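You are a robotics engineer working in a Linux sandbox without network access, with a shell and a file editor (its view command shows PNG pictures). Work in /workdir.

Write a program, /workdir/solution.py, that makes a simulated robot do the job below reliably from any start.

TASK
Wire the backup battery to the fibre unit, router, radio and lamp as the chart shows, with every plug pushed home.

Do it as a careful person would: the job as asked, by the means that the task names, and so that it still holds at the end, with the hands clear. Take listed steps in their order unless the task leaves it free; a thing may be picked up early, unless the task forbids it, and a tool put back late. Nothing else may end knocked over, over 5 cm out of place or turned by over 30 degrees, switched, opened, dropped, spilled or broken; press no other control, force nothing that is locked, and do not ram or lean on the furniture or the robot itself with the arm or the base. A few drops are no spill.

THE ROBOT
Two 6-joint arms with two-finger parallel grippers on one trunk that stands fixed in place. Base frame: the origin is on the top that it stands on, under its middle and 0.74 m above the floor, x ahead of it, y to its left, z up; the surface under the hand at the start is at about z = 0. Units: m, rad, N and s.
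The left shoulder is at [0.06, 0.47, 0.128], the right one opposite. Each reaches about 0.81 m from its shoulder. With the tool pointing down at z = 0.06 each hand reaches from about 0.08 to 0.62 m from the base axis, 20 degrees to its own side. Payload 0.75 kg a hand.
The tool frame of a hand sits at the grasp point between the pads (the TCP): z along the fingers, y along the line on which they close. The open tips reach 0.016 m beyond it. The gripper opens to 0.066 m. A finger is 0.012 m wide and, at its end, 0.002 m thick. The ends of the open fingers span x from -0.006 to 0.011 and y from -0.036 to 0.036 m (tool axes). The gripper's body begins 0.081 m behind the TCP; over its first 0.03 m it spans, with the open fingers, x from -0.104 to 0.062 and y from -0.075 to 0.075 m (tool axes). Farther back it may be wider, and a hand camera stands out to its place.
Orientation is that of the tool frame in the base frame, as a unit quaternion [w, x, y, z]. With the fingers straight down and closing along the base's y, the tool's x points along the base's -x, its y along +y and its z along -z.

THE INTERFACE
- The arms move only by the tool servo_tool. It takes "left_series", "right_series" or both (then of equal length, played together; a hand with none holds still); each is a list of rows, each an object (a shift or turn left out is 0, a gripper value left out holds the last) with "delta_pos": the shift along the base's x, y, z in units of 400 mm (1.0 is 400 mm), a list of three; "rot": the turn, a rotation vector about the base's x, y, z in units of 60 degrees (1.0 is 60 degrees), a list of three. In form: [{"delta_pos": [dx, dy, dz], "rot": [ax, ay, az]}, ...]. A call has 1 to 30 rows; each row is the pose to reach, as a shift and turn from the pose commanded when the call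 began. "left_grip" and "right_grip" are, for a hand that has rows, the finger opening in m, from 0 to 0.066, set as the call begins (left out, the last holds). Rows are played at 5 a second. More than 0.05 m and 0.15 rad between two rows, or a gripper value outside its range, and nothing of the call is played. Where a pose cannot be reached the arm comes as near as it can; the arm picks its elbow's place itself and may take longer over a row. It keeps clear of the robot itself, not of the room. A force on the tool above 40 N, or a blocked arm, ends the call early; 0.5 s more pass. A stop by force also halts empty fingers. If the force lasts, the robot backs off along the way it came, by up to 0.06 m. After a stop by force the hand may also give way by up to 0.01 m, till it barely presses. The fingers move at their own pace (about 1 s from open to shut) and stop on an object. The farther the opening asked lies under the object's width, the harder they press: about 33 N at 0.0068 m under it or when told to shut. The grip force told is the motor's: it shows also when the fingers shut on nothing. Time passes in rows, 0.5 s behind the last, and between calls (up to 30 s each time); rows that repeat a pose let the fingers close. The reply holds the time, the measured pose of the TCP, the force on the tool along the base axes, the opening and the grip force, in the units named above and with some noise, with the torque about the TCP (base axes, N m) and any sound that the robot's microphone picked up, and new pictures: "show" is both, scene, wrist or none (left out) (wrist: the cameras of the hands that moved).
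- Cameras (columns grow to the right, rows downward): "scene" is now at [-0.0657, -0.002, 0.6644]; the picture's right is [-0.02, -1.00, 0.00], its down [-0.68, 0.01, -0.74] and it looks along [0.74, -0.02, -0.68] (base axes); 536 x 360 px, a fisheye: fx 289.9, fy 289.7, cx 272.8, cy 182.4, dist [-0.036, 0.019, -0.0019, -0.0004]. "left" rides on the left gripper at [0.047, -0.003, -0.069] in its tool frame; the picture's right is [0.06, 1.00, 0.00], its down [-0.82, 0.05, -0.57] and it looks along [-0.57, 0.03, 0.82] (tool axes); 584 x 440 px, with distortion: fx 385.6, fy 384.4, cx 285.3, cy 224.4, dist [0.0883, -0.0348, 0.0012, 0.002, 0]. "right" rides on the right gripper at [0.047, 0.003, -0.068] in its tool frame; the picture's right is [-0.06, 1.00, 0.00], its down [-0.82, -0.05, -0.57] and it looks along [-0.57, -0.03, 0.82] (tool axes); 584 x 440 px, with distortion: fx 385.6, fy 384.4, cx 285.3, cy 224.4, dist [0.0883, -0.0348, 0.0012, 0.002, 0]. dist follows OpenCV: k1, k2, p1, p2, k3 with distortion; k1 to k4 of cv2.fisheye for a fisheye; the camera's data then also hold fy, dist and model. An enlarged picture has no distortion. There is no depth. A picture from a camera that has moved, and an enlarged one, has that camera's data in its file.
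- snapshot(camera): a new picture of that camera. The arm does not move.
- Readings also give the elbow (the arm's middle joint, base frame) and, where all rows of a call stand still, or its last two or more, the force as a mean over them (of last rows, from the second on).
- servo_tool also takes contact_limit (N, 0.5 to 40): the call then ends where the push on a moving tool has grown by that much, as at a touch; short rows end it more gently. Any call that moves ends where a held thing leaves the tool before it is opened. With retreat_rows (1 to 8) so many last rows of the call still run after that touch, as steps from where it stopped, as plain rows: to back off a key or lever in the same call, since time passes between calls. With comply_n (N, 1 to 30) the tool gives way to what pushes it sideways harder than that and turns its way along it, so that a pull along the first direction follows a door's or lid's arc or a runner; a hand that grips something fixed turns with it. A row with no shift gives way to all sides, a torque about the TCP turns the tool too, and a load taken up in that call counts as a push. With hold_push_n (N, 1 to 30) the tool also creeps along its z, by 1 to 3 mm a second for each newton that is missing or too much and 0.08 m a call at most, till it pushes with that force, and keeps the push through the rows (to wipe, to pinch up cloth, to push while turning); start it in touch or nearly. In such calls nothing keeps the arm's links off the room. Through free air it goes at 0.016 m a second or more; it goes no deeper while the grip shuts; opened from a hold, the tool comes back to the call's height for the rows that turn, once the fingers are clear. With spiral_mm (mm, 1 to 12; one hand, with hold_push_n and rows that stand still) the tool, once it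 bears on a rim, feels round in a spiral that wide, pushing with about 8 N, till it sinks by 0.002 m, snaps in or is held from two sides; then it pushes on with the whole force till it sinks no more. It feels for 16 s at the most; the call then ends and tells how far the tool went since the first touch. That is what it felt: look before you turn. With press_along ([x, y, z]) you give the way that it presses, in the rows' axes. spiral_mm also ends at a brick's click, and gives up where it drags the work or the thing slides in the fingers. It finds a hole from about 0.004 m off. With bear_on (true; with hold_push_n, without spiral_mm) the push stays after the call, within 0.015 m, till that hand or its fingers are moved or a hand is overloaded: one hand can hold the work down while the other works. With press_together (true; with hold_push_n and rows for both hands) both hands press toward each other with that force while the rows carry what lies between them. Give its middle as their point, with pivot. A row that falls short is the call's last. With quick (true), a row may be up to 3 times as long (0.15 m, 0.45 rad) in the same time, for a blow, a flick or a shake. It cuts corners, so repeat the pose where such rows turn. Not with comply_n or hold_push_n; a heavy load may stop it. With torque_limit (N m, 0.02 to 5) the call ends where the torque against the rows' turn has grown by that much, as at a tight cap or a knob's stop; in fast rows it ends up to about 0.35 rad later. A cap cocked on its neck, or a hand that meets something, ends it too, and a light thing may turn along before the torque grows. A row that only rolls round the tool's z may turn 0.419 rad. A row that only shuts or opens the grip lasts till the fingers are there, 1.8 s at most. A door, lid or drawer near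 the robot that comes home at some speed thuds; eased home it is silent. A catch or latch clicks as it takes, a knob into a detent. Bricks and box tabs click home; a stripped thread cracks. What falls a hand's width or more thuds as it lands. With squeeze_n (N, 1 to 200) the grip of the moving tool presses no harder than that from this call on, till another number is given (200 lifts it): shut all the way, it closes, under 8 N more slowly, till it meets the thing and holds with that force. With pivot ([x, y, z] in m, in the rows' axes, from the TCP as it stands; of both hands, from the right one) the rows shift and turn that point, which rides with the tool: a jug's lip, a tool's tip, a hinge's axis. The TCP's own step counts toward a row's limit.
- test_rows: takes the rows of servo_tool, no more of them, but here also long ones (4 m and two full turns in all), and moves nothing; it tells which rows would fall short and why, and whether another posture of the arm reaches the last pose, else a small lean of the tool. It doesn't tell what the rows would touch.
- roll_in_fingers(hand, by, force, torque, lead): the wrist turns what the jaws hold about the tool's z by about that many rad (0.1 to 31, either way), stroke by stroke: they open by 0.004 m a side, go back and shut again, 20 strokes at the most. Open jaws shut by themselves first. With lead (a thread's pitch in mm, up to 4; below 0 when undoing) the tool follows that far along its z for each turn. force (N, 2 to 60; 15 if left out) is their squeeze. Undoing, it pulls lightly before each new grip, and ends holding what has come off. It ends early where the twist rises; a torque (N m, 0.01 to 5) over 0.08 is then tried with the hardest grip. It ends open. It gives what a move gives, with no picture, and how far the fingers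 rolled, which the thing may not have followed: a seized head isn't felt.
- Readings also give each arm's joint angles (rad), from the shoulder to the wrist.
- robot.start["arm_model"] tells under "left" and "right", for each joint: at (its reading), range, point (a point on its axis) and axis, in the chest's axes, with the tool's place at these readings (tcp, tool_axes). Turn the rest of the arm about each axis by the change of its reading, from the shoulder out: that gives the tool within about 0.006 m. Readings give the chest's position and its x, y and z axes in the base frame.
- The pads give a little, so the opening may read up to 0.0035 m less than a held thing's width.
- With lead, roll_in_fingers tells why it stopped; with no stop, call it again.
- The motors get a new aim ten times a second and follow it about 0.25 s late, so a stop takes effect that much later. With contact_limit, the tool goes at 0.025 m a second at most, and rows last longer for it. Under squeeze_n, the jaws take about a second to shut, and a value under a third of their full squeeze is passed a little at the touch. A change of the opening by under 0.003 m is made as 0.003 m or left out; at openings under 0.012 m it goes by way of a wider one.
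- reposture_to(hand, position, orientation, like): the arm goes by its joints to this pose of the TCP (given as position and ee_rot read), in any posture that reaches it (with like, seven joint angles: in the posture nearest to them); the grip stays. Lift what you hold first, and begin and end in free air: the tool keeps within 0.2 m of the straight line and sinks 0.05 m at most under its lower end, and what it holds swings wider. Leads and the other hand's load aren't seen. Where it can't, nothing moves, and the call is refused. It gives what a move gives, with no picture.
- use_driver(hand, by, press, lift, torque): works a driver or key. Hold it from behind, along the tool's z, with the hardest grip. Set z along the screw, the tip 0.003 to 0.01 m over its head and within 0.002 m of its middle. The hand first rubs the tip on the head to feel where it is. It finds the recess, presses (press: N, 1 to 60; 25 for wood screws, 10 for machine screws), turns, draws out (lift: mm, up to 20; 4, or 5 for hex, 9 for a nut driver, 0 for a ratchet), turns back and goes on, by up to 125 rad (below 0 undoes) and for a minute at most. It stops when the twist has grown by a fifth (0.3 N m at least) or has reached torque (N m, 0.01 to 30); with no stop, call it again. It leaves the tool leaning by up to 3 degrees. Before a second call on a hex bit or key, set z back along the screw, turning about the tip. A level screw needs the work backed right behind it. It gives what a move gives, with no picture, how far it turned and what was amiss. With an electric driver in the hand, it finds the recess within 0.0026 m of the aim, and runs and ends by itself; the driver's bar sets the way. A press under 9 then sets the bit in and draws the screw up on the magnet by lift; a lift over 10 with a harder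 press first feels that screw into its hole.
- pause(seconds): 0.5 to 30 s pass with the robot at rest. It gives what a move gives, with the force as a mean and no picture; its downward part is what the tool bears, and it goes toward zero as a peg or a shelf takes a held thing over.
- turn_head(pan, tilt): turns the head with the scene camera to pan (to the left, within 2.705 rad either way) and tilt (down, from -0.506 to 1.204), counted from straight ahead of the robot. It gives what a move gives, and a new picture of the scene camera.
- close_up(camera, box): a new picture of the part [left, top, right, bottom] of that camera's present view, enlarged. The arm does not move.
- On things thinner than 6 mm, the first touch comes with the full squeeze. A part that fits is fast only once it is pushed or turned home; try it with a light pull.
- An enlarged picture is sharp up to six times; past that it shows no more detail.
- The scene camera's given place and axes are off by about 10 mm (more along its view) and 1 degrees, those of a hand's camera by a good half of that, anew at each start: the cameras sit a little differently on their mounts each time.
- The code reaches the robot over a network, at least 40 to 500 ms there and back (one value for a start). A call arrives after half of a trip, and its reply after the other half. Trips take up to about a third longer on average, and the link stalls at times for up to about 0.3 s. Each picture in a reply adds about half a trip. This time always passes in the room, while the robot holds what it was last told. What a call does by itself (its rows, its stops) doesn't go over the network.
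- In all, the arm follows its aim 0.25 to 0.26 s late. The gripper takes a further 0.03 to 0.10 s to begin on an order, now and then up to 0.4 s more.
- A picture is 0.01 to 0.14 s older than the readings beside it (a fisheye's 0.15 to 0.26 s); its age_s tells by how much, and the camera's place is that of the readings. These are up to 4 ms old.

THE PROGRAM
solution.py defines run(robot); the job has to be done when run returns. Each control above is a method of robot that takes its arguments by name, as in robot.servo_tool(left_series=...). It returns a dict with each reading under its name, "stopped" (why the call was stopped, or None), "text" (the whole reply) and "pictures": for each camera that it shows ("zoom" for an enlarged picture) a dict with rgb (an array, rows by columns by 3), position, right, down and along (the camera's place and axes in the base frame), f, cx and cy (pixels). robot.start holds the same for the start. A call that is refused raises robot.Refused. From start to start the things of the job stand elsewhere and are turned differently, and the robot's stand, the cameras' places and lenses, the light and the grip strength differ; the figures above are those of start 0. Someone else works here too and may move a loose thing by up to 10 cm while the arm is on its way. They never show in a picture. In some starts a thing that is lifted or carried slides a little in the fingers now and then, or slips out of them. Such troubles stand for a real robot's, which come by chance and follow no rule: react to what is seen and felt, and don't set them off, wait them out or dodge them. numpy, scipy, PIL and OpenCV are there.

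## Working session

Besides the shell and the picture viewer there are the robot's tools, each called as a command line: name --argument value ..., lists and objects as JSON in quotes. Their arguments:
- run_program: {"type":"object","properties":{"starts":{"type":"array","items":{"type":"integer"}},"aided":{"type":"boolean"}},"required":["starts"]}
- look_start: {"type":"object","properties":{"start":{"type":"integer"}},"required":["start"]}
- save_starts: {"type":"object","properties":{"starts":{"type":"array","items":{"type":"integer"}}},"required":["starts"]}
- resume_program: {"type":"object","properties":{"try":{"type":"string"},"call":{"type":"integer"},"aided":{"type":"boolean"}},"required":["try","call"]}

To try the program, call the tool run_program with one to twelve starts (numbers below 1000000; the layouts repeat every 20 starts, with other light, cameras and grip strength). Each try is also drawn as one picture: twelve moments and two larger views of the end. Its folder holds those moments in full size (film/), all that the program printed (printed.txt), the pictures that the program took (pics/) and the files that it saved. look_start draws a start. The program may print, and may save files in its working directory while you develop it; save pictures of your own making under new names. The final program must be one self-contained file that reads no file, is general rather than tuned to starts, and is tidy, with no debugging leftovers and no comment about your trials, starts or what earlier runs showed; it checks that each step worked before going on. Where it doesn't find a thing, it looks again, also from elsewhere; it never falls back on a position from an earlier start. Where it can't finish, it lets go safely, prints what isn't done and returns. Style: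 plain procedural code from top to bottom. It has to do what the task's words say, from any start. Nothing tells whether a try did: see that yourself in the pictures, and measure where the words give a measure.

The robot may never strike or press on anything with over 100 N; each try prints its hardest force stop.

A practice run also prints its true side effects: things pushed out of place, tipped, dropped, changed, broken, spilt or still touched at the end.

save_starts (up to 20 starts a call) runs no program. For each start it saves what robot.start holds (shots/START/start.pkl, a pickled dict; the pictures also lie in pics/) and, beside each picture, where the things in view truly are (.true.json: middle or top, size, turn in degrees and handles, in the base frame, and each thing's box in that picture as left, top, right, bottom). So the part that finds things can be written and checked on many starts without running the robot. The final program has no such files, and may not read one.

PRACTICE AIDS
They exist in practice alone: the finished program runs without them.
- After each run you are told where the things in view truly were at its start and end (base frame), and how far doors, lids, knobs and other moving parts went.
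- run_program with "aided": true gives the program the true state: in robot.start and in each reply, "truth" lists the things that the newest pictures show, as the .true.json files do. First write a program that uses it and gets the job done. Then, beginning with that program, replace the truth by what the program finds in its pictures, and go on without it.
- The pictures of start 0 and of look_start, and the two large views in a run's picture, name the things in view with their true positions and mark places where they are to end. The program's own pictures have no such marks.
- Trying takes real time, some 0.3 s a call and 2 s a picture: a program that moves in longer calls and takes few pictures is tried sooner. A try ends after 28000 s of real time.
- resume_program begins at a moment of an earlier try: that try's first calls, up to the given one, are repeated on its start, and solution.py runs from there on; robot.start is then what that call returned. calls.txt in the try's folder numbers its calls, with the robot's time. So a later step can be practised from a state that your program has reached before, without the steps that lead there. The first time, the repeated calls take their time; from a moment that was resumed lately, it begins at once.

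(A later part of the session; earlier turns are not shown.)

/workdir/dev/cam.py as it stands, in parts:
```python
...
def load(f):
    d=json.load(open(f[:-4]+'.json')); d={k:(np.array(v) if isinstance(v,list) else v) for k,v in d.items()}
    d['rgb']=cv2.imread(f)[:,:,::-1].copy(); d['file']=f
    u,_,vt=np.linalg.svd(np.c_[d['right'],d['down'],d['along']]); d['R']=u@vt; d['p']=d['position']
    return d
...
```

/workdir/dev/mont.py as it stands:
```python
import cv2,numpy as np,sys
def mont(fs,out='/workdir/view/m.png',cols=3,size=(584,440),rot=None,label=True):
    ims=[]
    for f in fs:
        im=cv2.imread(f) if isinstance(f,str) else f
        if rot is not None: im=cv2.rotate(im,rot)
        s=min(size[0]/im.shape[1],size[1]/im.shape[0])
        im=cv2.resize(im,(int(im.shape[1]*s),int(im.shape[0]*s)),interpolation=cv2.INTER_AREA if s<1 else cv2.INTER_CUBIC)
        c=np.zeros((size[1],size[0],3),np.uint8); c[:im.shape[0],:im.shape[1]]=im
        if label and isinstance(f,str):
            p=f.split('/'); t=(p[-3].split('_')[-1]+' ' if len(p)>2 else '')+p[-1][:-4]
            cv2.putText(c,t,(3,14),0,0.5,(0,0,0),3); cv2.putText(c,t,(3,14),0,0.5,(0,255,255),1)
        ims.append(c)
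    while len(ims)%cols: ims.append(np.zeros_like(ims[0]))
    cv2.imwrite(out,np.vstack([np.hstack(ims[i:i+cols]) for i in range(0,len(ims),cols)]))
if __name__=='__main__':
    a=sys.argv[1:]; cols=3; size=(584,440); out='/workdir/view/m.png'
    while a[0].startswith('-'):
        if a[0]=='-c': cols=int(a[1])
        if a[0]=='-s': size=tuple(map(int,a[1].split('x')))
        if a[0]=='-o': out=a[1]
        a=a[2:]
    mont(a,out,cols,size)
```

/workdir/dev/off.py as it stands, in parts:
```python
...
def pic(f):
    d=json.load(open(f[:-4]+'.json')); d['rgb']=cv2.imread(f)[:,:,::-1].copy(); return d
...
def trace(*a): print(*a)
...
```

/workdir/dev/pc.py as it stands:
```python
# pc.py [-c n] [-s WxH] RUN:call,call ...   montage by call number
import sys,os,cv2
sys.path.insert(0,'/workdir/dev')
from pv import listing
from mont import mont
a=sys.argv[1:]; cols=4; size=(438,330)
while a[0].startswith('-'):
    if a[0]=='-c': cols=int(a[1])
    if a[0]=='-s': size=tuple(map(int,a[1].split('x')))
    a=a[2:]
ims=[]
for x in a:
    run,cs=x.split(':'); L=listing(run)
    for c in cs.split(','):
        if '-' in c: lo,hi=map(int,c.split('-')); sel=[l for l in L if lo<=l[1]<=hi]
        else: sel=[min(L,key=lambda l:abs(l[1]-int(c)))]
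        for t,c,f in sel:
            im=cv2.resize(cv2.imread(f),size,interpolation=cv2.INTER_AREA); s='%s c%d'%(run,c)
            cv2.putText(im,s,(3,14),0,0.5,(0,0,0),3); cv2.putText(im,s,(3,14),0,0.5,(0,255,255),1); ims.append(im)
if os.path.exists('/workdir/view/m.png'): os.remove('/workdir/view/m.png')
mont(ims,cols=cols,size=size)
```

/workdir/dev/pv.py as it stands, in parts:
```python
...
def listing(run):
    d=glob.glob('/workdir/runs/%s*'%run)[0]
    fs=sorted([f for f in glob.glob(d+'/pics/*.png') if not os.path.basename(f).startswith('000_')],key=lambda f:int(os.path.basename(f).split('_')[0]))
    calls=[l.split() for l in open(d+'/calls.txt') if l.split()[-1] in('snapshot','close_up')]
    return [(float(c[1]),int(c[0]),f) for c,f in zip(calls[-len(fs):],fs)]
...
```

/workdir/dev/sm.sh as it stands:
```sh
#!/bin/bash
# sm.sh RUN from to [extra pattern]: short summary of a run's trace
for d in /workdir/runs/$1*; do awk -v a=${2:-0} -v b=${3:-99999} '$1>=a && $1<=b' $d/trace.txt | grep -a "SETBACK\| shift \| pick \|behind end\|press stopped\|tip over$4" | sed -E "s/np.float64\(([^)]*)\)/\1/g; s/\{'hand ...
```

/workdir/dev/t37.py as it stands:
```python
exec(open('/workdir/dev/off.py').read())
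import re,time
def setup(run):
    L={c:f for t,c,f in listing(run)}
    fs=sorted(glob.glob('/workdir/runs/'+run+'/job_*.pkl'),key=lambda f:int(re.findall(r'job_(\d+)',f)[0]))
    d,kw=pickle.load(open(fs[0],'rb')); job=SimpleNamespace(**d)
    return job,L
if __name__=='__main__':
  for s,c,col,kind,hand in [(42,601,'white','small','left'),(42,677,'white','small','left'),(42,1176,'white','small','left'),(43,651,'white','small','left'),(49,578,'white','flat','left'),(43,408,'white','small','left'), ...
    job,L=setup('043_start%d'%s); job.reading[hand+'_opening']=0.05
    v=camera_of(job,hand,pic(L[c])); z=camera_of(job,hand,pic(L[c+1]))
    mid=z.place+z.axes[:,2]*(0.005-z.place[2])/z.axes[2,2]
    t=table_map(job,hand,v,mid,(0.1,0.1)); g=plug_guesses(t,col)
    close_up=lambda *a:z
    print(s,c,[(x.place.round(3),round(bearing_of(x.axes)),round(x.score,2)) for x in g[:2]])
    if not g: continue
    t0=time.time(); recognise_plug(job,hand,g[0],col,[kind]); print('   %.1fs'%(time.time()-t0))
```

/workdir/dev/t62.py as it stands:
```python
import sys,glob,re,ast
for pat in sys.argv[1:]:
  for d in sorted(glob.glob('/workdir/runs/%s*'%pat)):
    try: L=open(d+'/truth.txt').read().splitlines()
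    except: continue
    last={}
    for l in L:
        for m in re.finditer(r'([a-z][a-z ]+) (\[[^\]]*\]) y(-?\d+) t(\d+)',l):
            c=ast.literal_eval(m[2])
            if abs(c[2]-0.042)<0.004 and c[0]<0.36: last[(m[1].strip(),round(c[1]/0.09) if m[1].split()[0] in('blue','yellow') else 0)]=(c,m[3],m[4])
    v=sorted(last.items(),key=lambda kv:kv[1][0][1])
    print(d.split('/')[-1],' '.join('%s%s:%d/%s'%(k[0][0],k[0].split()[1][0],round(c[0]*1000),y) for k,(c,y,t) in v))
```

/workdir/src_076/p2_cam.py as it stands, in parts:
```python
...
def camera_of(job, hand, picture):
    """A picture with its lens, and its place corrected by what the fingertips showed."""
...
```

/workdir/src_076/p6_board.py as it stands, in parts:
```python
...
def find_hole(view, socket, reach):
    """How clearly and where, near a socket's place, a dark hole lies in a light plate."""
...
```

View /workdir/view/m.png

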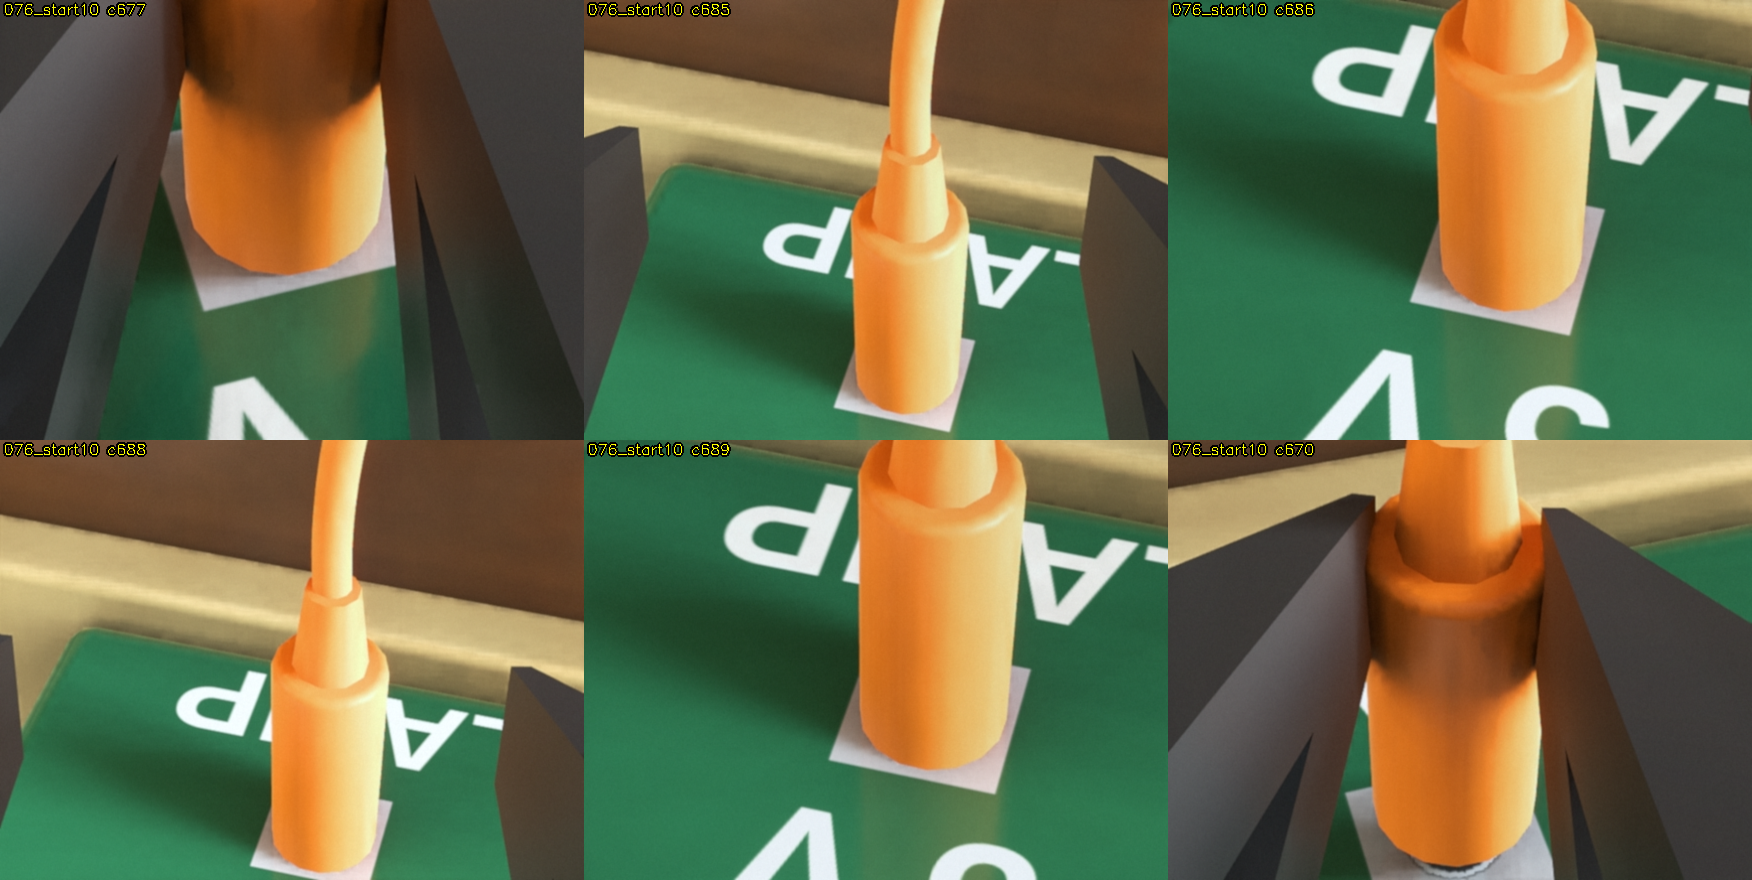

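```bash
cd /workdir && cat dev/pv.py; ls runs/067_start161 | head -5; ls runs/067_start161/pics | wc -l; df -h /workdir | tail -1; python3 dev/pc.py -c 4 -s 438x330 076_start16:735,738,1108,1123,1151,197,719,122 076_start17:195 076_start13:826,827
```

```text
# pv.py RUN [-c n] [-s WxH] t0:t1 ... | t ...   -> montage of the program's pictures by robot time
import sys,glob,os,cv2,numpy as np
sys.path.insert(0,'/workdir/dev')
from mont import mont
def listing(run):
    d=glob.glob('/workdir/runs/%s*'%run)[0]
    fs=sorted([f for f in glob.glob(d+'/pics/*.png') if not os.path.basename(f).startswith('000_')],key=lambda f:int(os.path.basename(f).split('_')[0]))
    calls=[l.split() for l in open(d+'/calls.txt') if l.split()[-1] in('snapshot','close_up')]
    return [(float(c[1]),int(c[0]),f) for c,f in zip(calls[-len(fs):],fs)]
if __name__=='__main__':
    a=sys.argv[1:]; L=listing(a[0]); a=a[1:]; cols=4; size=(438,330)
    while a[0].startswith('-'):
        if a[0]=='-c': cols=int(a[1])
        if a[0]=='-s': size=tuple(map(int,a[1].split('x')))
        a=a[2:]
    sel=[]
    for x in a:
        if ':' in x:
            p=[float(v) for v in x.split(':')]; sel+=[l for l in L if p[0]<=l[0]<=p[1]][::int(p[2]) if len(p)>2 else 1]
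        else: sel.append(min(L,key=lambda l:abs(l[0]-float(x))))
    ims=[]
    for t,c,f in sel:
        im=cv2.resize(cv2.imread(f),size,interpolation=cv2.INTER_AREA); s='%.1f c%d %s'%(t,c,os.path.basename(f)[:-4])
        cv2.putText(im,s,(3,14),0,0.5,(0,0,0),3); cv2.putText(im,s,(3,14),0,0.5,(0,255,255),1); ims.append(im)
    if os.path.exists('/workdir/view/m.png'): os.remove('/workdir/view/m.png')
    mont(ims,cols=cols,size=size)
calls.txt
film.png
job_112.pkl
job_115.pkl
job_118.pkl
0
/dev/vda        252G  3.4G   78G   5% /ls: cannot access 'runs/067_start161/pics': No such file or directory
```

View /workdir/view/m.png

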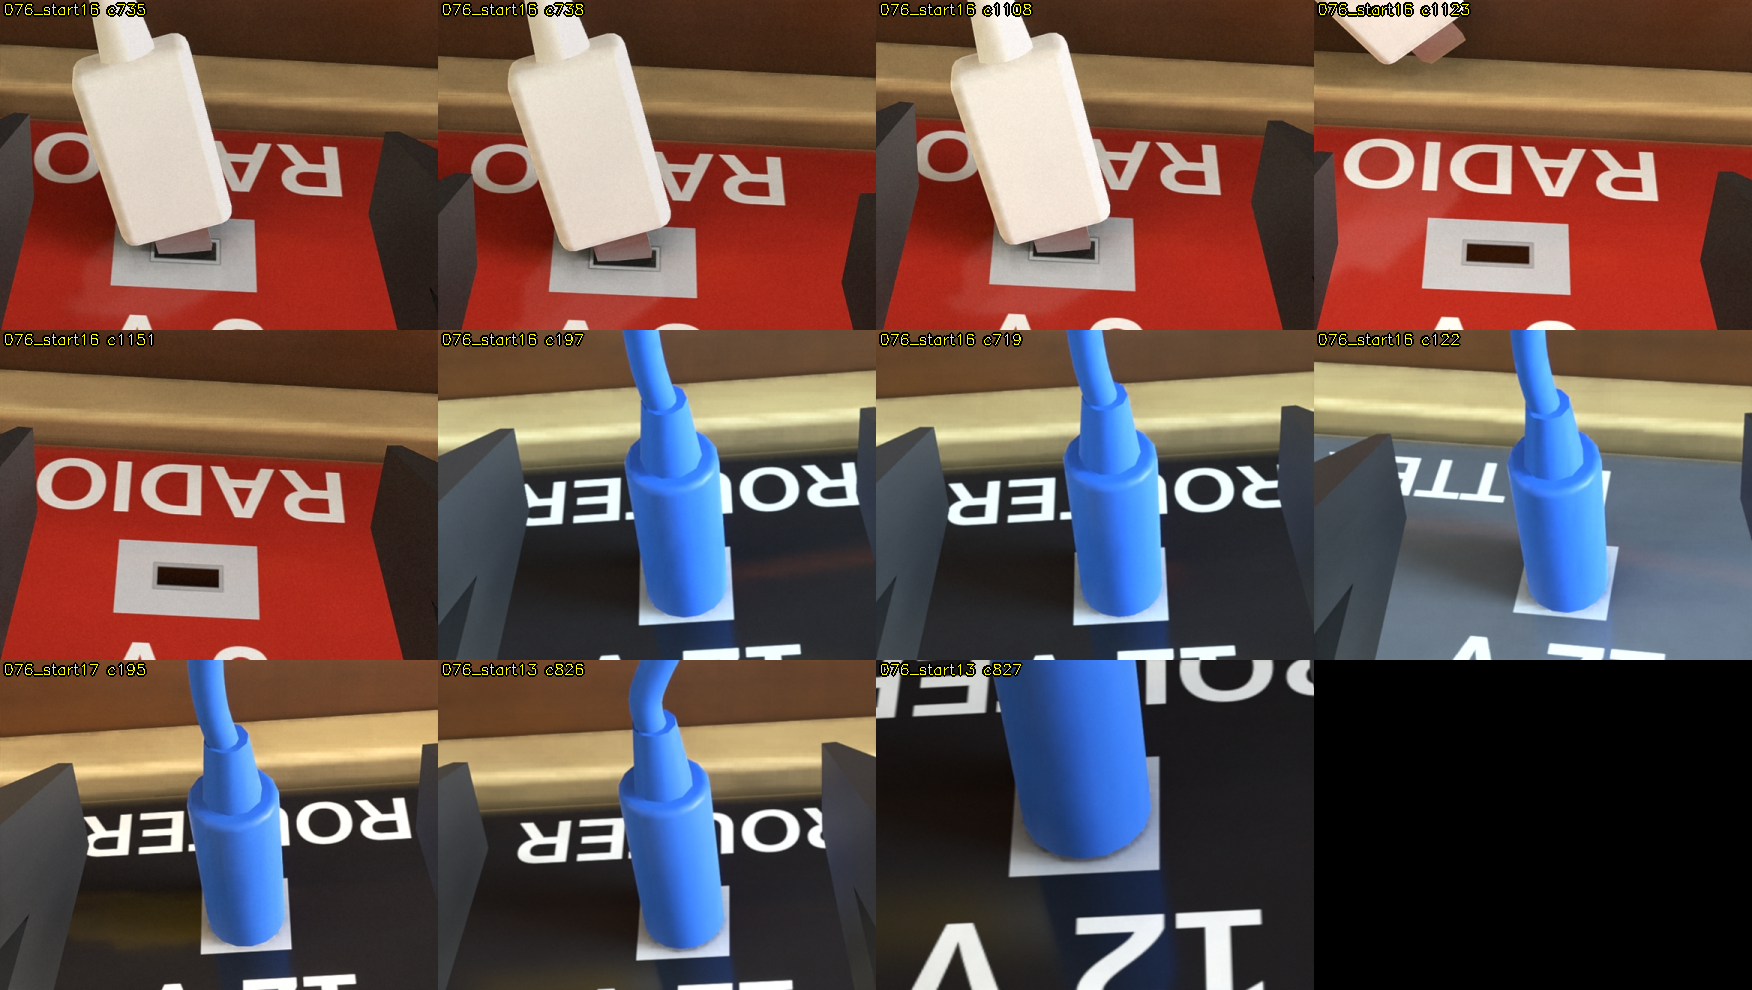

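```bash
cd /workdir && bash dev/sm.sh 076_start16 430 1400 "\|== connect\|HEARD\| inspect " | sed -E "s/\{'hand.*\} //" | cut -c1-130 | head -150; cat runs/076_start16/printed.txt | tail -5
```

```text
452 press stopped 17 : the arm was blocked; the commanded pose
458 == connect USB A 706.5
460 inspect USB A r f180 p18 r0 0.964 [5.952 1.976 -3.615] [-0.043 1.958 -2.545]
470 HEARD servo_tool snap
472 press stopped 17 : the arm was blocked; the commanded pose
472  behind end [9.98 -0.036 -0.571] [0.2 1 1]
476 == connect USB A 734.8
478 inspect USB A r f180 p18 r0 0.964 [11.74 1.717 -3.4] [0.011 -0.846 -1.512]
479 == connect radio 736.4
487 shift [0.405 0.344 0.004] 125.4 to [0.38 0.184 0.005] -145 l f0 p0 r0
491 pick white small l f0 p0 r0 [0.402 0.342 0.007] 124.1 0.000 [0 0] [0 0] 
504 == connect radio 789.5
512 pick white small l f180 p26 r0 [0.380 0.191 0.008] -144.6 -0.005 [0 0] [0 0] 
549 HEARD servo_tool snap
552 press stopped 17 : the force on the tool passed its limit a
558 == connect radio 856.7
560 inspect radio l f180 p18 r0 0.972 [6.563 -0.959 -0.245] [0.007 0.644 1.236]
566 shift [0.324 0.176 0.007] 91.13 to [0.365 0.476 0.006] -170 l f0 p-10 r0
569 pick orange round l f0 p-10 r20 [0.319 0.179 0.010] 89.88 0.008 [20 0] [4 0] 
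585 == connect USB B 908
592 pick orange flat l f180 p18 r0 [0.366 0.138 0.005] -123 -0.005 [0 0] [0 0] 
626 HEARD servo_tool snap
635 == connect USB B 969.6
637 inspect USB B l f180 p18 r0 0.973 [10.11 -1.113 -0.383] [0.000 0.14 0.033]
638 == connect lamp 971.5
643 shift [0.384 0.466 0.007] 114.2 to [0.38 0.328 0.006] -145 l f0 p0 r0
646 pick orange round l f0 p0 r0 [0.384 0.465 0.008] 113.3 0.000 [0 0] [0 0] 
659 == connect lamp 1012
667 pick orange round l f180 p18 r0 [0.380 0.328 0.008] -142.5 -0.005 [0 0] [0 0] 
698 HEARD servo_tool snap
707 == connect lamp 1073
709 inspect lamp l f180 p18 r0 0.960 [10.53 -1.149 -1.042] [0.005 0.693 0.746]
710 == connect 12 V 1075
716 inspect 12 V r f180 p18 r0 0.940 [10.77 1.007 -1.441] [-0.005 -1.214 0.455]
717 == connect router 1090
719 inspect router r f180 p18 r0 0.841 [10.2 0.113 1.177] [0.036 -4.531 -0.908]
720 == connect 9 V 1093
722 inspect 9 V r f180 p18 r0 0.992 [10.28 -0.776 -0.540] [0.018 -1.506 -1.374]
723 == connect fibre unit 1096
725 inspect fibre unit r f180 p18 r0 0.967 [4.355 1.193 2.028] [0.002 -0.331 -0.547]
726 == connect USB A 1100
728 inspect USB A r f180 p18 r0 0.969 [11.59 1.469 -3.392] [0.037 -2.236 -1.897]
729 == connect radio 1104
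735 inspect radio l f180 p18 r0 0.783 [3.127 -0.931 -3.983] [-0.677 -4.705 16.39]
738 inspect radio l f180 p18 r0 0.637 [5.449 -2.368 -6.791] [0.115 1.033 12.78]
783 SETBACK no loose white plug is in sight
804 == connect USB B 1256
806 inspect USB B l f180 p18 r0 0.969 [9.95 -0.961 -0.333] [0.035 -2.742 -1.464]
807 == connect lamp 1261
809 inspect lamp l f180 p18 r0 0.957 [10.72 -1.325 -1.04] [0.003 0.469 0.809]
810 == connect 12 V 1264
816 inspect 12 V r f180 p18 r0 0.959 [10.5 1.016 -1.85] [-0.002 -0.822 0.212]
817 == connect router 1280
819 inspect router r f180 p18 r0 0.961 [9.408 0.261 -0.771] [0.000 -0.009 -1.297]
820 == connect 9 V 1283
822 inspect 9 V r f180 p18 r0 0.991 [10.28 -0.600 -0.622] [0.019 -1.505 -1.439]
823 == connect fibre unit 1285
825 inspect fibre unit r f180 p18 r0 0.961 [4.059 1.126 2.074] [0.001 -0.292 -0.478]
826 == connect USB A 1289
828 inspect USB A r f180 p18 r0 0.967 [11.63 1.223 -3.398] [0.034 -2.034 -1.899]
829 == connect radio 1293
835 inspect radio l f180 p18 r0 0.762 [3.698 -0.351 -4.49] [-0.822 -5.59 16.73]
838 inspect radio l f180 p18 r0 0.520 [18.11 -4.626 -5.143] [0.024 -2.12 -1.275]
885 SETBACK no loose white plug is in sight
906 == connect USB B 1468
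908 inspect USB B l f180 p18 r0 0.968 [9.955 -1.289 -0.220] [0.035 -2.752 -1.474]
909 == connect lamp 1472
911 inspect lamp l f180 p18 r0 0.964 [10.5 -1.366 -1.117] [0.004 0.609 0.784]
912 == connect 12 V 1476
918 inspect 12 V r f180 p18 r0 0.952 [11.1 1.054 -1.994] [-0.006 -1.279 0.501]
919 == connect router 1491
921 inspect router r f180 p18 r0 0.965 [9.688 0.392 -0.454] [-0.002 0.167 -1.225]
922 == connect 9 V 1494
924 inspect 9 V r f180 p18 r0 0.991 [10.12 -0.747 -0.679] [0.017 -1.369 -1.412]
925 == connect fibre unit 1497
927 inspect fibre unit r f180 p18 r0 0.963 [4.008 0.607 2.249] [0.002 -0.410 -0.468]
930 inspect fibre unit r f180 p18 r0 0.968 [3.457 1.514 1.932] [0.001 -0.281 -0.594]
970 SETBACK no loose yellow plug is in sight
994 == connect USB A 1633
999 inspect USB A r f180 p18 r0 0.963 [11.89 1.531 -3.188] [0.034 -2.112 -1.84]
1000 == connect radio 1646
1006 inspect radio l f180 p18 r0 0.786 [3.401 -0.592 -4.257] [-0.846 -5.746 16.74]
1009 inspect radio l f180 p18 r0 0.788 [3.674 -0.877 -4.405] [-0.826 -5.65 16.63]
1056 SETBACK no loose white plug is in sight
1077 == connect USB B 1818
1079 inspect USB B l f180 p18 r0 0.973 [10.04 -1.584 -0.332] [0.036 -2.764 -1.473]
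1080 == connect lamp 1822
1082 inspect lamp l f180 p18 r0 0.955 [10.79 -1.193 -0.978] [0.003 0.418 0.748]
1083 == connect 12 V 1826
1089 inspect 12 V r f180 p18 r0 0.942 [10.5 1.004 -1.35] [-0.004 -1.203 0.365]
1090 == connect router 1842
1092 inspect router r f180 p18 r0 0.965 [9.578 0.419 -0.788] [-0.001 0.071 -1.196]
1093 == connect 9 V 1845
1095 inspect 9 V r f180 p18 r0 0.991 [10.09 -0.628 -0.665] [0.016 -1.378 -1.356]
1096 == connect fibre unit 1848
1098 inspect fibre unit r f180 p18 r0 0.977 [4.215 1.103 2.079] [0.001 -0.145 -0.541]
1099 == connect USB A 1851
1101 inspect USB A r f180 p18 r0 0.967 [11.51 1.469 -3.285] [0.034 -2.041 -1.922]
1102 == connect radio 1855
1108 inspect radio l f180 p18 r0 0.783 [3.289 -0.700 -4.016] [-0.802 -5.553 16.44]
1115 SETBACK the fingers missed the collar of the white plug
1117 HEARD servo_tool pop
1119 == connect radio 1890
1121 inspect radio l f180 p18 r0 0.460 [12.88 -3.339 -1.785] [0.019 2.352 0.943]
1123 inspect radio l f180 p18 r0 0.524 [16.36 -4.23 -5.922] [0.046 7.306 0.717]
1129 shift [0.294 0.203 0.010] -140.3 to [0.365 0.169 0.005] -130 l f0 p-40 r0
1134 pick white small l f0 p-40 r-10 [0.291 0.205 0.011] -143.1 0.008 [0 0] [0 0] 
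1147 == connect radio 1946
1151 inspect radio l f180 p18 r0 0.517 [16.78 -3.24 -3.83] [-0.006 -0.501 1.355]
1154 inspect radio l f180 p18 r0 0.511 [16.05 -4.045 -5.185] [0.077 6.987 1.255]
1161 pick white small l f180 p26 r0 [0.369 0.187 0.007] -106.5 -0.005 [0 0] [0 0] 
1202 HEARD servo_tool snap
1205 press stopped 20 : the force on the tool passed its limit a
1211 == connect radio 2030
1213 inspect radio l f180 p18 r0 0.975 [7.003 -0.658 -0.125] [0.002 0.268 1.067]
1214 == connect USB B 2032
1216 inspect USB B l f180 p18 r0 0.969 [9.975 -1.1 -0.150] [0.051 -3.391 -1.717]
1217 == connect lamp 2034
1219 inspect lamp l f180 p18 r0 0.961 [10.8 -1.422 -0.986] [0.000 0.037 0.921]
Setback: no loose white plug is in sight
Setback: no loose yellow plug is in sight
Setback: no loose white plug is in sight
Setback: the fingers missed the collar of the white plug
All eight plugs are home.
```

```bash
cd /workdir && awk '$1>=545 && $1<=590' runs/076_start16/trace.txt | cut -c1-210; awk '$1>=566 && $1<=584' runs/076_start16/servo.txt | awk '{print $1,$3,$16,$17,$18}'; python3 dev/pc.py -c 4 -s 438x330 076_start16:560-592
```

```text
545 844  sight 0.993 miss [2.378 -0.4428 0.159] gap 3.792 [0.3305 0.2036 0.8363] at [267.7 184.8 43.79] [3.117 -1.572 -0.3429] F [17.6 -5.2 -2.8]
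545 844 drive 8 [0.8082 -0.9619] True slid -0.033
547 846 held 0.9452 [-0.1141 -0.1564 15.88] [-18.59 -0.2718 24.77] [1.59 25.7 -0.029] 0.016
548 846  sight 0.9902 miss [3.118 -0.1898 0.1808] gap 3.026 [0.4196 0.070 1.219] at [268 185 43.64] [3.122 -1.571 -0.3408] F [23.8 -7.6 -4.1]
548 846 drive 11 [1.752 -1.069] True slid -0.044
549 847 HEARD servo_tool snap
550 847 held 0.9491 [-0.005 -0.1644 15.79] [-18.48 -0.2995 24.68] [1.63 25.7 0.019] 0.016
551 847  sight 0.991 miss [7.24 0.033 0.001] gap -0.6973 [0.2916 -0.3536 1.088] at [268.3 185.2 43.88] [3.126 -1.572 -0.3388] F [27.7 -7.1 -1.9]
551 847 drive 14 [2.589 -1.105] True slid 0.092
552 850 press stopped 17 stopped in row 5 (left hand): the force on the tool passed its limit a
553 850 held 0.9493 [0.006 -0.1868 15.79] [-18.47 -0.3511 24.67] [1.634 25.69 0.1022] 0.016
554 850  sight 0.995 miss [7.308 0.016 -0.089] gap -0.6613 [0.8377 0.121 0.7743] at [268.3 184.7 43.95] [3.128 -1.572 -0.3381] F [2.7 -2.4 -0.1]
554 850 drive 17 [2.589 -1.105] True slid 0.1017
558 857 == connect radio 856.7
560 858 inspect radio {'hand': 'left', 'facing': 180, 'pitch': 18, 'roll': 0, 'lean': 0, 'cost': np.float64(28.427002698078145)} 0.9727 [6.563 -0.959 -0.2451] [0.007 0.6447 1.236]
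561 858  sight 0.9191 miss [6.565 -0.032 0.1126] gap -0.2924 [0.011 0.645 1.232] at [267.9 185 43.98] [3.1 -1.572 -0.3467] F [0.9 -0.2 3.2]
563 863 look left 0.2766 [[0.325 0.1776 1.434]]
564 863 recognise orange round 1.282 0.8131 lead 0.2823 [0.3241 0.1763 0.007] bearing 91.13 tilt [1.171 3.004] 0.006 0
566 869 shift [0.3241 0.1763 0.007] 91.13 to [0.365 0.4769 0.006] -170 {'hand': 'left', 'facing': 0, 'pitch': -10, 'roll': 0}
569 874 recognise orange round 1.226 0.7875 lead 1.226 [0.3195 0.1791 0.010] bearing 89.88 tilt [2.604 2.232] 0.006 0
569 874 pick orange round {'hand': 'left', 'facing': 0, 'pitch': -10, 'roll': 20} [0.3195 0.1791 0.010] 89.88 0.008 [20 0] [4 0] 
571 876 recognise orange round 1.226 0.792 lead 1.226 [0.32 0.1786 0.009] bearing 90.05 tilt [2.197 3.323] 0.006 0
574 882  down [-0.1712 3.191 -4.091] 0.019
579 894  trail [0.5185 0.504 0.066] [0.3708 0.4779 0.016]
585 908 == connect USB B 908
588 918 look left 0.077 [[0.367 0.1356 1.593]]
589 918 recognise orange flat 1.632 0.9947 lead 0.7553 [0.3683 0.1379 0.007] bearing -121.3 tilt [-3.291 0.356] 0.006 0
567.00000 0.00000 0.30000 -0.80000 4.40000
570.00000 0.00000 12.20000 -11.20000 0.10000
572.00000 0.00000 6.50000 -7.40000 -1.30000
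573.00000 0.00000 7.80000 -6.50000 -0.20000
574.00000 0.00000 8.40000 -7.20000 13.20000
575.00000 0.00000 5.70000 -4.50000 13.90000
576.00000 0.00000 1.00000 -2.20000 -5.90000
577.00000 0.00000 -10.20000 -1.10000 -0.30000
578.00000 0.00000 -11.10000 -1.60000 -1.80000
579.00000 0.00000 0.40000 -0.20000 4.40000
580.00000 0.00000 10.40000 1.20000 -2.00000
581.00000 0.00000 8.90000 1.70000 -2.60000
582.00000 0.00000 -6.80000 1.30000 22.70000
583.00000 0.00000 1.00000 -1.80000 1.20000
584.00000 0.00000 0.60000 0.10000 -6.50000
```

View /workdir/view/m.png

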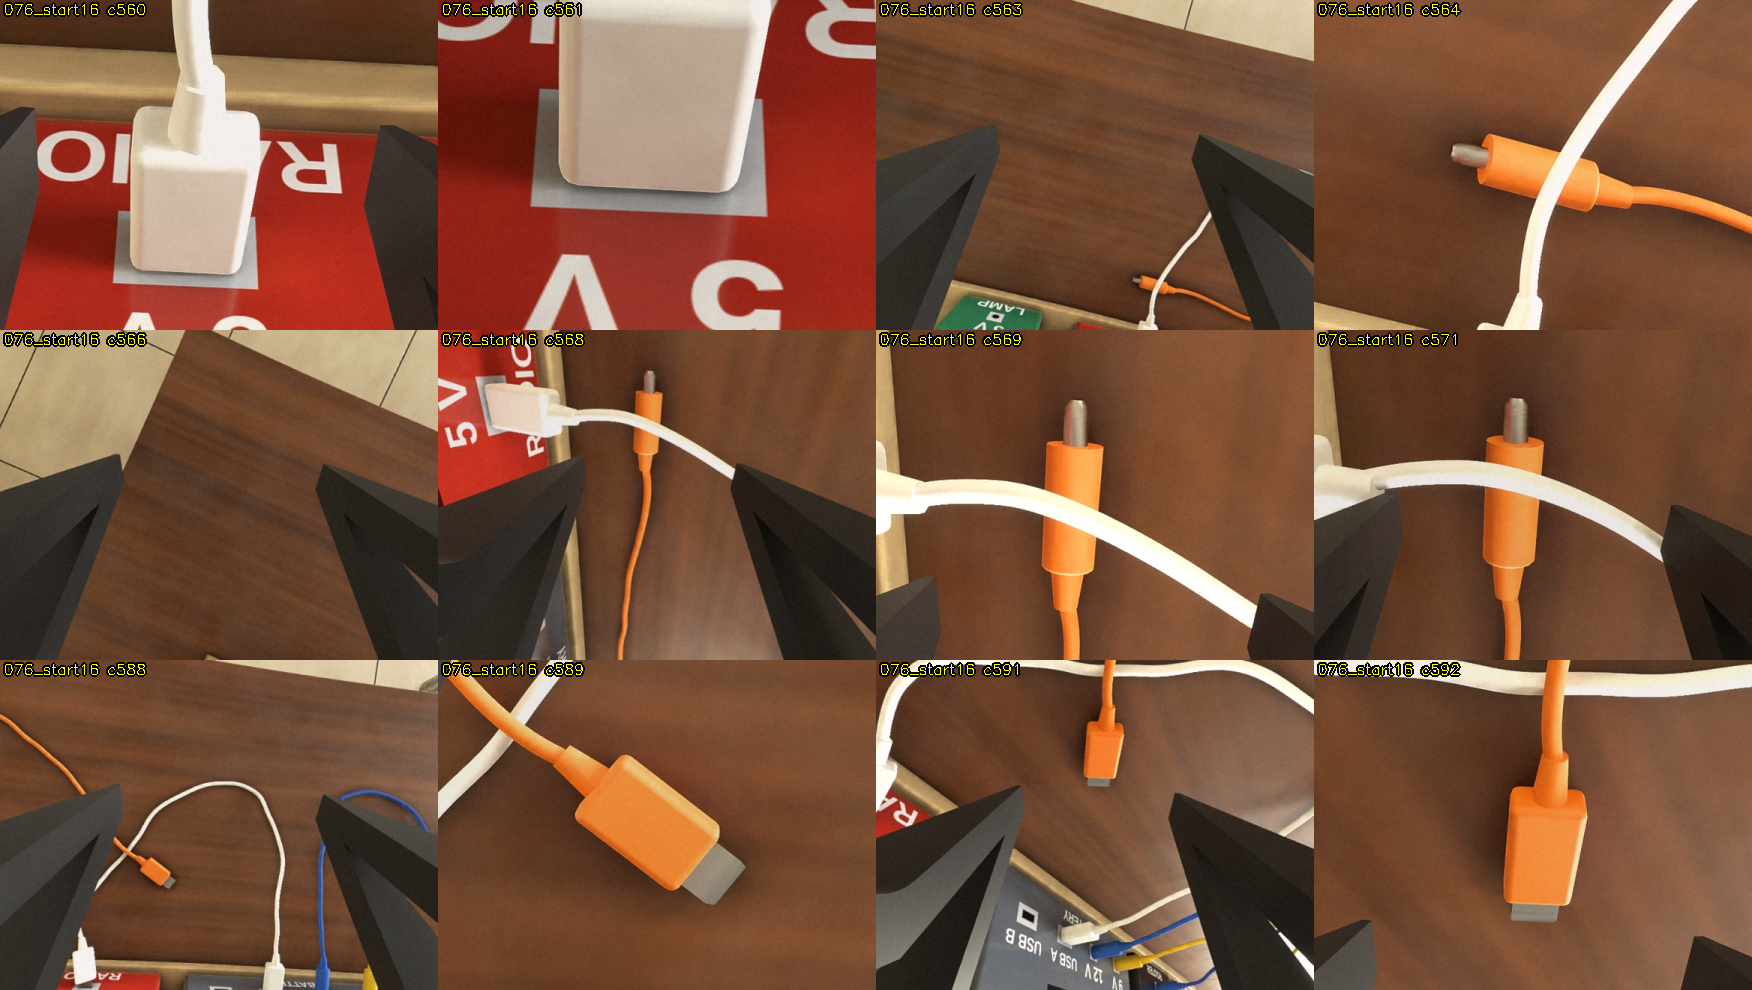

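```bash
cd /workdir && ls runs/067_start161 | grep -v pkl; awk '$1>=730 && $1<=800' runs/067_start161/trace.txt | sed -E "s/\{'hand.*\} //" | cut -c1-170 | head -30; cat runs/067_start161/printed.txt; for d in runs/*; do n=$(ls $d/pics 2>/dev/null | wc -l); [ $n -gt 0 ] && echo -n "${d#runs/}:$n "; done
```

```text
calls.txt
film.png
printed.txt
servo.txt
solution.py
trace.txt
truth.txt
734 1203 inspect USB A 0.9748 [8.361 1.184 0.9146] [0.001 -3.54 -0.029]
735 1203  sight 0.9295 miss [8.363 0.134 0.5722] gap 0.9187 [0.002 -3.541 -0.030] at [315.6 54.47 43.11] [-1.012 -2.084 -1.329] F [-1.5 1.4 2.1]
735 1203 == connect radio 1203
737 1207 inspect radio 0.6531 [3.097 -0.3715 6.716] [-0.107 -7.595 1.613]
738 1207  sight 0.9072 miss [3.092 -0.9083 6.083] gap -3.819 [-0.1029 -7.595 1.611] at [316.4 229 43.25] [-1.234 -2.746 -1.47] F [2.6 -0.7 2.2]
740 1209 inspect radio 0.7371 [13 1.021 -1.776] [0.075 4.06 2.12]
741 1209  sight 0.8668 miss [12.99 0.3644 -2.223] gap -4.45 [0.078 4.06 2.118] at [316.4 228.9 43.07] [-1.235 -2.746 -1.469] F [-4.9 3.4 -1.9]
741 1209 == connect USB B 1209
743 1213 inspect USB B 0.9745 [8.992 0.5839 0.3707] [-0.004 -1.627 0.2767]
744 1213  sight 0.9861 miss [8.99 -0.085 0.2965] gap 0.088 [-0.006 -1.626 0.2779] at [315.7 104.7 42.85] [-0.9318 -2.14 -1.38] F [-5.3 6.5 -0.3]
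744 1213 == connect lamp 1213
746 1217 inspect lamp 0.9571 [11.56 0.9023 -0.2158] [0.003 -0.8951 -0.4243]
747 1217  sight 0.7817 miss [11.56 0.013 -1.285] gap -0.048 [0.003 -0.895 -0.4235] at [318.5 373.9 43.53] [-1.346 -1.612 -0.7196] F [-1.8 -0.1 2.5]
Setback: the white plug is no longer where it was
All eight plugs are home.
068_start164:14 069_start164:22 070_start164:44 071_start164:8 072_start164:124 073_start164:184 074_start162:8 075_start146:8 076_start10:954 076_start11:622 076_start12:610 076_start13:688 076_start14:644 076_start15:608 076_start16:1006 076_start17:586 076_start18:608 076_start19:648 
```

```bash
cd /workdir && python3 dev/t62.py 067 | cut -c1-200; grep -a "^73[5-9]\|^74[01]" runs/067_start161/truth.txt | cut -c1-300
```

```text
067_start160 yr:329/98 br:342/90 br:329/90 yr:330/89 br:334/90 br:329/90 wf:330/88 of:330/89 ws:331/91 or:329/90
067_start161 yr:329/89 br:329/91 yr:330/88 yr:330/89 br:329/90 wf:330/90 of:330/90 ws:331/92 or:329/90
067_start162 yr:329/90 br:329/89 yr:329/89 br:329/91 wf:331/85 of:330/89 ws:331/92 or:329/90
067_start163 yr:329/90 br:329/89 yr:330/88 yr:330/88 br:329/91 wf:330/89 of:330/89 ws:331/91 or:329/90
067_start164 yr:279/90 yr:325/166 yr:279/89 wf:282/95 of:280/89 ws:281/93 or:279/90
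067_start165 yr:329/90 br:329/89 yr:329/90 br:329/90 wf:330/88 of:330/-87 ws:331/93 or:329/-90
067_start166 yr:329/90 br:330/91 yr:330/89 yr:330/89 br:329/90 wf:330/89 of:330/91 ws:331/91 or:329/-88
067_start167 yr:329/90 br:330/89 yr:339/91 yr:329/90 br:329/91 wf:330/88 of:330/89 ws:331/92 or:329/90
067_start168 yr:329/90 br:329/90 yr:330/88 yr:330/89 br:330/90 wf:330/89 of:330/90 ws:331/93 or:329/90
067_start169 yr:329/89 br:329/91 yr:329/89 yr:329/89 br:329/90 wf:330/89 of:330/90 ws:331/92 or:329/90
735 yellow round [0.33, -0.045, 0.042] y89 t91 h17; yellow round [0.329, -0.32, 0.042] y89 t89 h15; blue round [0.329, 0.005, 0.042] y90 t91 h15; blue round [0.329, -0.175, 0.042] y91 t91 h17; white flat [0.33, 0.055, 0.042] y90 t91 h11; white small flat [0.331, 0.231, 0.042] y92 t90 h11; orange fla
736 yellow round [0.33, -0.045, 0.042] y89 t91 h17; yellow round [0.329, -0.32, 0.042] y89 t89 h15; blue round [0.329, 0.005, 0.042] y90 t91 h15; blue round [0.329, -0.175, 0.042] y91 t91 h17; white flat [0.33, 0.055, 0.042] y90 t91 h11; white small flat [0.331, 0.231, 0.042] y92 t90 h11; orange fla
737 yellow round [0.33, -0.045, 0.042] y89 t91 h17; yellow round [0.329, -0.32, 0.042] y89 t89 h15; blue round [0.329, 0.005, 0.042] y90 t91 h15; blue round [0.329, -0.175, 0.042] y91 t91 h17; white flat [0.33, 0.055, 0.042] y90 t91 h11; white small flat [0.331, 0.231, 0.042] y92 t90 h11; orange fla
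738 yellow round [0.33, -0.045, 0.042] y89 t91 h17; yellow round [0.329, -0.32, 0.042] y89 t89 h15; blue round [0.329, 0.005, 0.042] y90 t91 h15; blue round [0.329, -0.175, 0.042] y91 t91 h17; white flat [0.33, 0.055, 0.042] y90 t91 h11; white small flat [0.331, 0.231, 0.042] y92 t90 h11; orange fla
739 yellow round [0.33, -0.045, 0.042] y89 t91 h17; yellow round [0.329, -0.32, 0.042] y89 t89 h15; blue round [0.329, 0.005, 0.042] y90 t91 h15; blue round [0.329, -0.175, 0.042] y91 t91 h17; white flat [0.33, 0.055, 0.042] y90 t91 h11; white small flat [0.331, 0.231, 0.042] y92 t90 h11; orange fla
740 yellow round [0.33, -0.045, 0.042] y89 t91 h17; yellow round [0.329, -0.32, 0.042] y89 t89 h15; blue round [0.329, 0.005, 0.042] y90 t91 h15; blue round [0.329, -0.175, 0.042] y91 t91 h17; white flat [0.33, 0.055, 0.042] y90 t91 h11; white small flat [0.331, 0.231, 0.042] y92 t90 h11; orange fla
741 yellow round [0.33, -0.045, 0.042] y89 t91 h17; yellow round [0.329, -0.32, 0.042] y89 t89 h15; blue round [0.329, 0.005, 0.042] y90 t91 h15; blue round [0.329, -0.175, 0.042] y91 t91 h17; white flat [0.33, 0.055, 0.042] y90 t91 h11; white small flat [0.331, 0.231, 0.042] y92 t90 h11; orange fla
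```

```bash
cd /workdir && cat dev/t75.py; grep -l "inspect" dev/*.py; ls runs/076_start16/pics | head -8; cat runs/076_start16/pics/010_*.json
```

```text
exec(open('/workdir/dev/t37.py').read().split("if __name__")[0])
PAL=np.array([[40,90,255],[255,230,0],[255,110,0],[255,255,255],[255,0,255],[60,40,30]],np.uint8)
job,L=setup('073_start164'); ims=[]
print(sorted(L)[:5])
o=0 if 178 in L and 89 in L and 2 not in L else 87
for c,across,far in ((89,-0.115,0),(176,-0.19,0.05)):
    hand='right'; job.reading[hand+'_opening']=0.066
    v=camera_of(job,hand,pic(L[c-o]))
    t=table_map(job,hand,v,(job.board.place[0]+0.17+far,across),(0.165,0.18))
    im=PAL[t.colours]; im[~t.seen]=0; ims.append(np.concatenate([v.rgb,cv2.resize(im[::-1,::-1],(480,440),interpolation=0)],1))
cv2.imwrite('/workdir/view/m.png',np.concatenate(ims,0)[...,::-1])
dev/e13.py
dev/t60.py
dev/t67.py
dev/t71.py
dev/t72.py
dev/t73.py
dev/t74.py
dev/t77.py
000_left.json
000_left.png
000_right.json
000_right.png
000_scene.json
000_scene.png
007_zoom.json
007_zoom.pngcat: 'runs/076_start16/pics/010_*.json': No such file or directory
```

```bash
cd /workdir && cat dev/t37.py | head -40; cat dev/t60.py | head -50
```

```text
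exec(open('/workdir/dev/off.py').read())
import re,time
def setup(run):
    L={c:f for t,c,f in listing(run)}
    fs=sorted(glob.glob('/workdir/runs/'+run+'/job_*.pkl'),key=lambda f:int(re.findall(r'job_(\d+)',f)[0]))
    d,kw=pickle.load(open(fs[0],'rb')); job=SimpleNamespace(**d)
    return job,L
if __name__=='__main__':
  for s,c,col,kind,hand in [(42,601,'white','small','left'),(42,677,'white','small','left'),(42,1176,'white','small','left'),(43,651,'white','small','left'),(49,578,'white','flat','left'),(43,408,'white','small','left'),(42,124,'blue','round','right'),(40,159,'blue','round','right'),(40,765,'blue','round','right')]:
    job,L=setup('043_start%d'%s); job.reading[hand+'_opening']=0.05
    v=camera_of(job,hand,pic(L[c])); z=camera_of(job,hand,pic(L[c+1]))
    mid=z.place+z.axes[:,2]*(0.005-z.place[2])/z.axes[2,2]
    t=table_map(job,hand,v,mid,(0.1,0.1)); g=plug_guesses(t,col)
    close_up=lambda *a:z
    print(s,c,[(x.place.round(3),round(bearing_of(x.axes)),round(x.score,2)) for x in g[:2]])
    if not g: continue
    t0=time.time(); recognise_plug(job,hand,g[0],col,[kind]); print('   %.1fs'%(time.time()-t0))
import glob,re,sys
for run in sorted(sum([glob.glob('/workdir/runs/%s_start*'%p) for p in sys.argv[1:]],[])):
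    cur=None; rows={}; pend=False; last=None
    for l in open(run+'/trace.txt',errors='ignore'):
        w=l.split()
        if w[2:4]==['==','connect']: cur=' '.join(w[4:-1])
        if w[2]=='inspect': pend=True
        if w[2]=='sight' and pend:
            pend=False; rows.setdefault(cur,[]).append('%.1f'%float(w[w.index('gap')+1]))
        if w[2:4]==['behind','end']: rows.setdefault(cur,[]).append('B')
        if w[2]=='SETBACK' and 'collar' in l: rows.setdefault(cur,[]).append('miss')
    print(run[-12:],' | '.join('%s: %s'%(k,' '.join(v)) for k,v in rows.items() if 'B' in v or 'miss' in v))
```

```bash
cd /workdir && cat dev/off.py
```

```text
import glob,json,pickle,sys,numpy as np,cv2
exec(''.join(open(f).read() for f in sorted(glob.glob('/workdir/src/p*.py'))))
np.set_printoptions(precision=3,suppress=True,linewidth=200)
sys.path.insert(0,'/workdir/dev')
from mont import mont
def pic(f):
    d=json.load(open(f[:-4]+'.json')); d['rgb']=cv2.imread(f)[:,:,::-1].copy(); return d
def offjob(s):
    class R: start=pickle.load(open(f'/workdir/shots/{s%20}/start.pkl','rb'))
    return new_job(R)
def pics(run):
    hand=None
    for f in sorted(glob.glob(f'/workdir/runs/{run}/pics/*.png')):
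        k=f.split('_')[-1][:-4]
        if k in('left','right'): hand=k
        if k!='scene' and '000_' not in f: yield f,hand,k
def show(ims,cols,size=(584,440)): mont([i[:,:,::-1].copy() for i in ims],cols=cols,size=size)
def draw(im,view,parts,place,axes,col=(0,255,0),covers=(),k=1):
    pts=outline(view,parts,place,axes,4.0,covers)[0]
    for u in project(view,pts): cv2.circle(im,tuple((np.round(((u+0.5)*k-0.5)*16)).astype(int)),12,col,-1,cv2.LINE_AA,4)
    return im
ERR={(0,'left'):(-1,-2.1,-6.5),(0,'right'):(4.7,2.8,-6.7),(1,'left'):(-6.9,-2.5,6),(2,'left'):(2.4,-1.8,-6.7),(2,'right'):(-0.6,0.6,-2.3),(3,'left'):(4,-2.9,-8.6),(3,'right'):(11.2,3,-14.2),(4,'left'):(5.1,-.9,-5.8),(5,'left'):(-9.8,3,6.1),(6,'left'):(-.8,7.2,-.4),(6,'right'):(-.8,.4,-.4),(7,'left'):(-7.4,2.3,5.6),(7,'right'):(-3.1,-6.9,-2.2),(8,'left'):(-2.2,1.1,-4.2),(9,'left'):(2.4,-.3,-7.1),(9,'right'):(-4.8,4.1,5.9)}
def caljob(s):
    job=offjob(s)
    for h in HANDS: job.mount[h].error=np.array(ERR.get((s,h),(0,0,0)))/1000
    job.board=SimpleNamespace(place=np.array([0.3,0,0]),axes=np.eye(3))
    return job
PAL=np.array([[0,0,255],[255,255,0],[255,100,0],[255,255,255],[0,0,0]],np.uint8)
def trace(*a): print(*a)
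def trace_state(*a,**k): pass
def trace_servo(*a,**k): pass
from pv import listing
def at(run,t): return pic(min(listing(run),key=lambda l:abs(l[0]-t))[2])

_camera_of=camera_of; _tool_pose=tool_pose
def camera_of(job,hand,picture):
    global tool_pose
    l,_,r=np.linalg.svd(np.c_[picture['right'], picture['down'], picture['along']]); ta=l@r@job.mount[hand].axes.T
    tool_pose=lambda j,h:(np.array(picture['position'])-ta@job.mount[hand].place,ta)
    v=_camera_of(job,hand,picture); tool_pose=_tool_pose
    return v
```

```bash
cd /workdir && cat > dev/t78.py <<'E'
exec(open('/workdir/dev/t37.py').read().split("if __name__")[0])
def cases(pat):
    for d in sorted(glob.glob('/workdir/runs/%s*'%pat)):
        run=d.split('/')[-1]; L={c:f for t,c,f in listing(run)}; last=None
        lines=open(d+'/trace.txt',errors='ignore').read().split('\n')
        for i,l in enumerate(lines):
            if '== connect' in l: last=int(l.split()[0])
            m=re.search(r'^(\d+) \d+ inspect (.*?) \{.*\} (\S+) ',l)
            if m:
                job=SimpleNamespace(**pickle.load(open(d+'/job_%d.pkl'%last,'rb'))[0]); s=job.sockets[m[2]]; c=int(m[1])
                job.reading[s.hand+'_opening']=0.036
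                g=re.search(r' sight .* gap (\S+)',lines[i+1])
                v1=camera_of(job,s.hand,pic(L[c])); v2=camera_of(job,s.hand,pic(L[c+1])) if g or 'retake' in lines[i+1] else None
                yield run,c,job,s,v1,v2,float(m[3]),float(g[1]) if g else np.nan
if __name__=='__main__':
    for run,c,job,s,v1,v2,sh,gap in cases('076'):
        sc,_=find_hole(v1,s,0.008)
        if sc>0.15 or sh<0.9: print(run,c,s.name,sh,gap,'hole %.2f'%sc)
E
python3 dev/t78.py
```

```text
076_start10 131 12 V 0.9622 -0.082 hole 0.16
076_start10 361 fibre unit 0.9731 0.155 hole 0.16
076_start10 756 12 V 0.9657 -0.1257 hole 0.15
076_start10 765 fibre unit 0.9713 0.077 hole 0.26
076_start10 861 fibre unit 0.9735 0.059 hole 0.27
076_start10 957 fibre unit 0.9752 0.065 hole 0.21
076_start10 1053 fibre unit 0.9723 0.1379 hole 0.28
076_start11 273 9 V 0.972 -0.1053 hole 0.25
076_start11 348 fibre unit 0.9745 0.1769 hole 0.27
076_start11 708 lamp 0.9473 0.2503 hole 0.16
076_start11 721 9 V 0.9717 0.2503 hole 0.23
076_start11 724 fibre unit 0.9736 0.1314 hole 0.31
076_start11 740 lamp 0.9658 0.2583 hole 0.18
076_start12 190 router 0.9649 0.2695 hole 0.22
076_start12 310 9 V 0.9947 0.1531 hole 0.20
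076_start12 386 fibre unit 0.9744 0.1116 hole 0.21
076_start12 696 9 V 0.9946 0.4755 hole 0.29
076_start12 699 fibre unit 0.9763 0.067 hole 0.23
076_start13 197 router 0.3825 nan hole 0.84
076_start13 199 router 0.443 nan hole 0.78
076_start13 225 router 0.4218 nan hole 0.86
076_start13 227 router 0.4232 nan hole 0.87
076_start13 415 9 V 0.9725 0.4327 hole 0.32
076_start13 487 fibre unit 0.9573 0.5472 hole 0.21
076_start13 829 9 V 0.992 0.6451 hole 0.28
076_start13 832 fibre unit 0.9526 0.5655 hole 0.23Traceback (most recent call last):
  File "/workdir/dev/t78.py", line 16, in <module>
    for run,c,job,s,v1,v2,sh,gap in cases('076'):
                                    ~~~~~^^^^^^^
  File "/workdir/dev/t78.py", line 13, in cases
    v1=camera_of(job,s.hand,pic(L[c])); v2=camera_of(job,s.hand,pic(L[c+1])) if g or 'retake' in lines[i+1] else None
                                ~^^^
KeyError: 441
```

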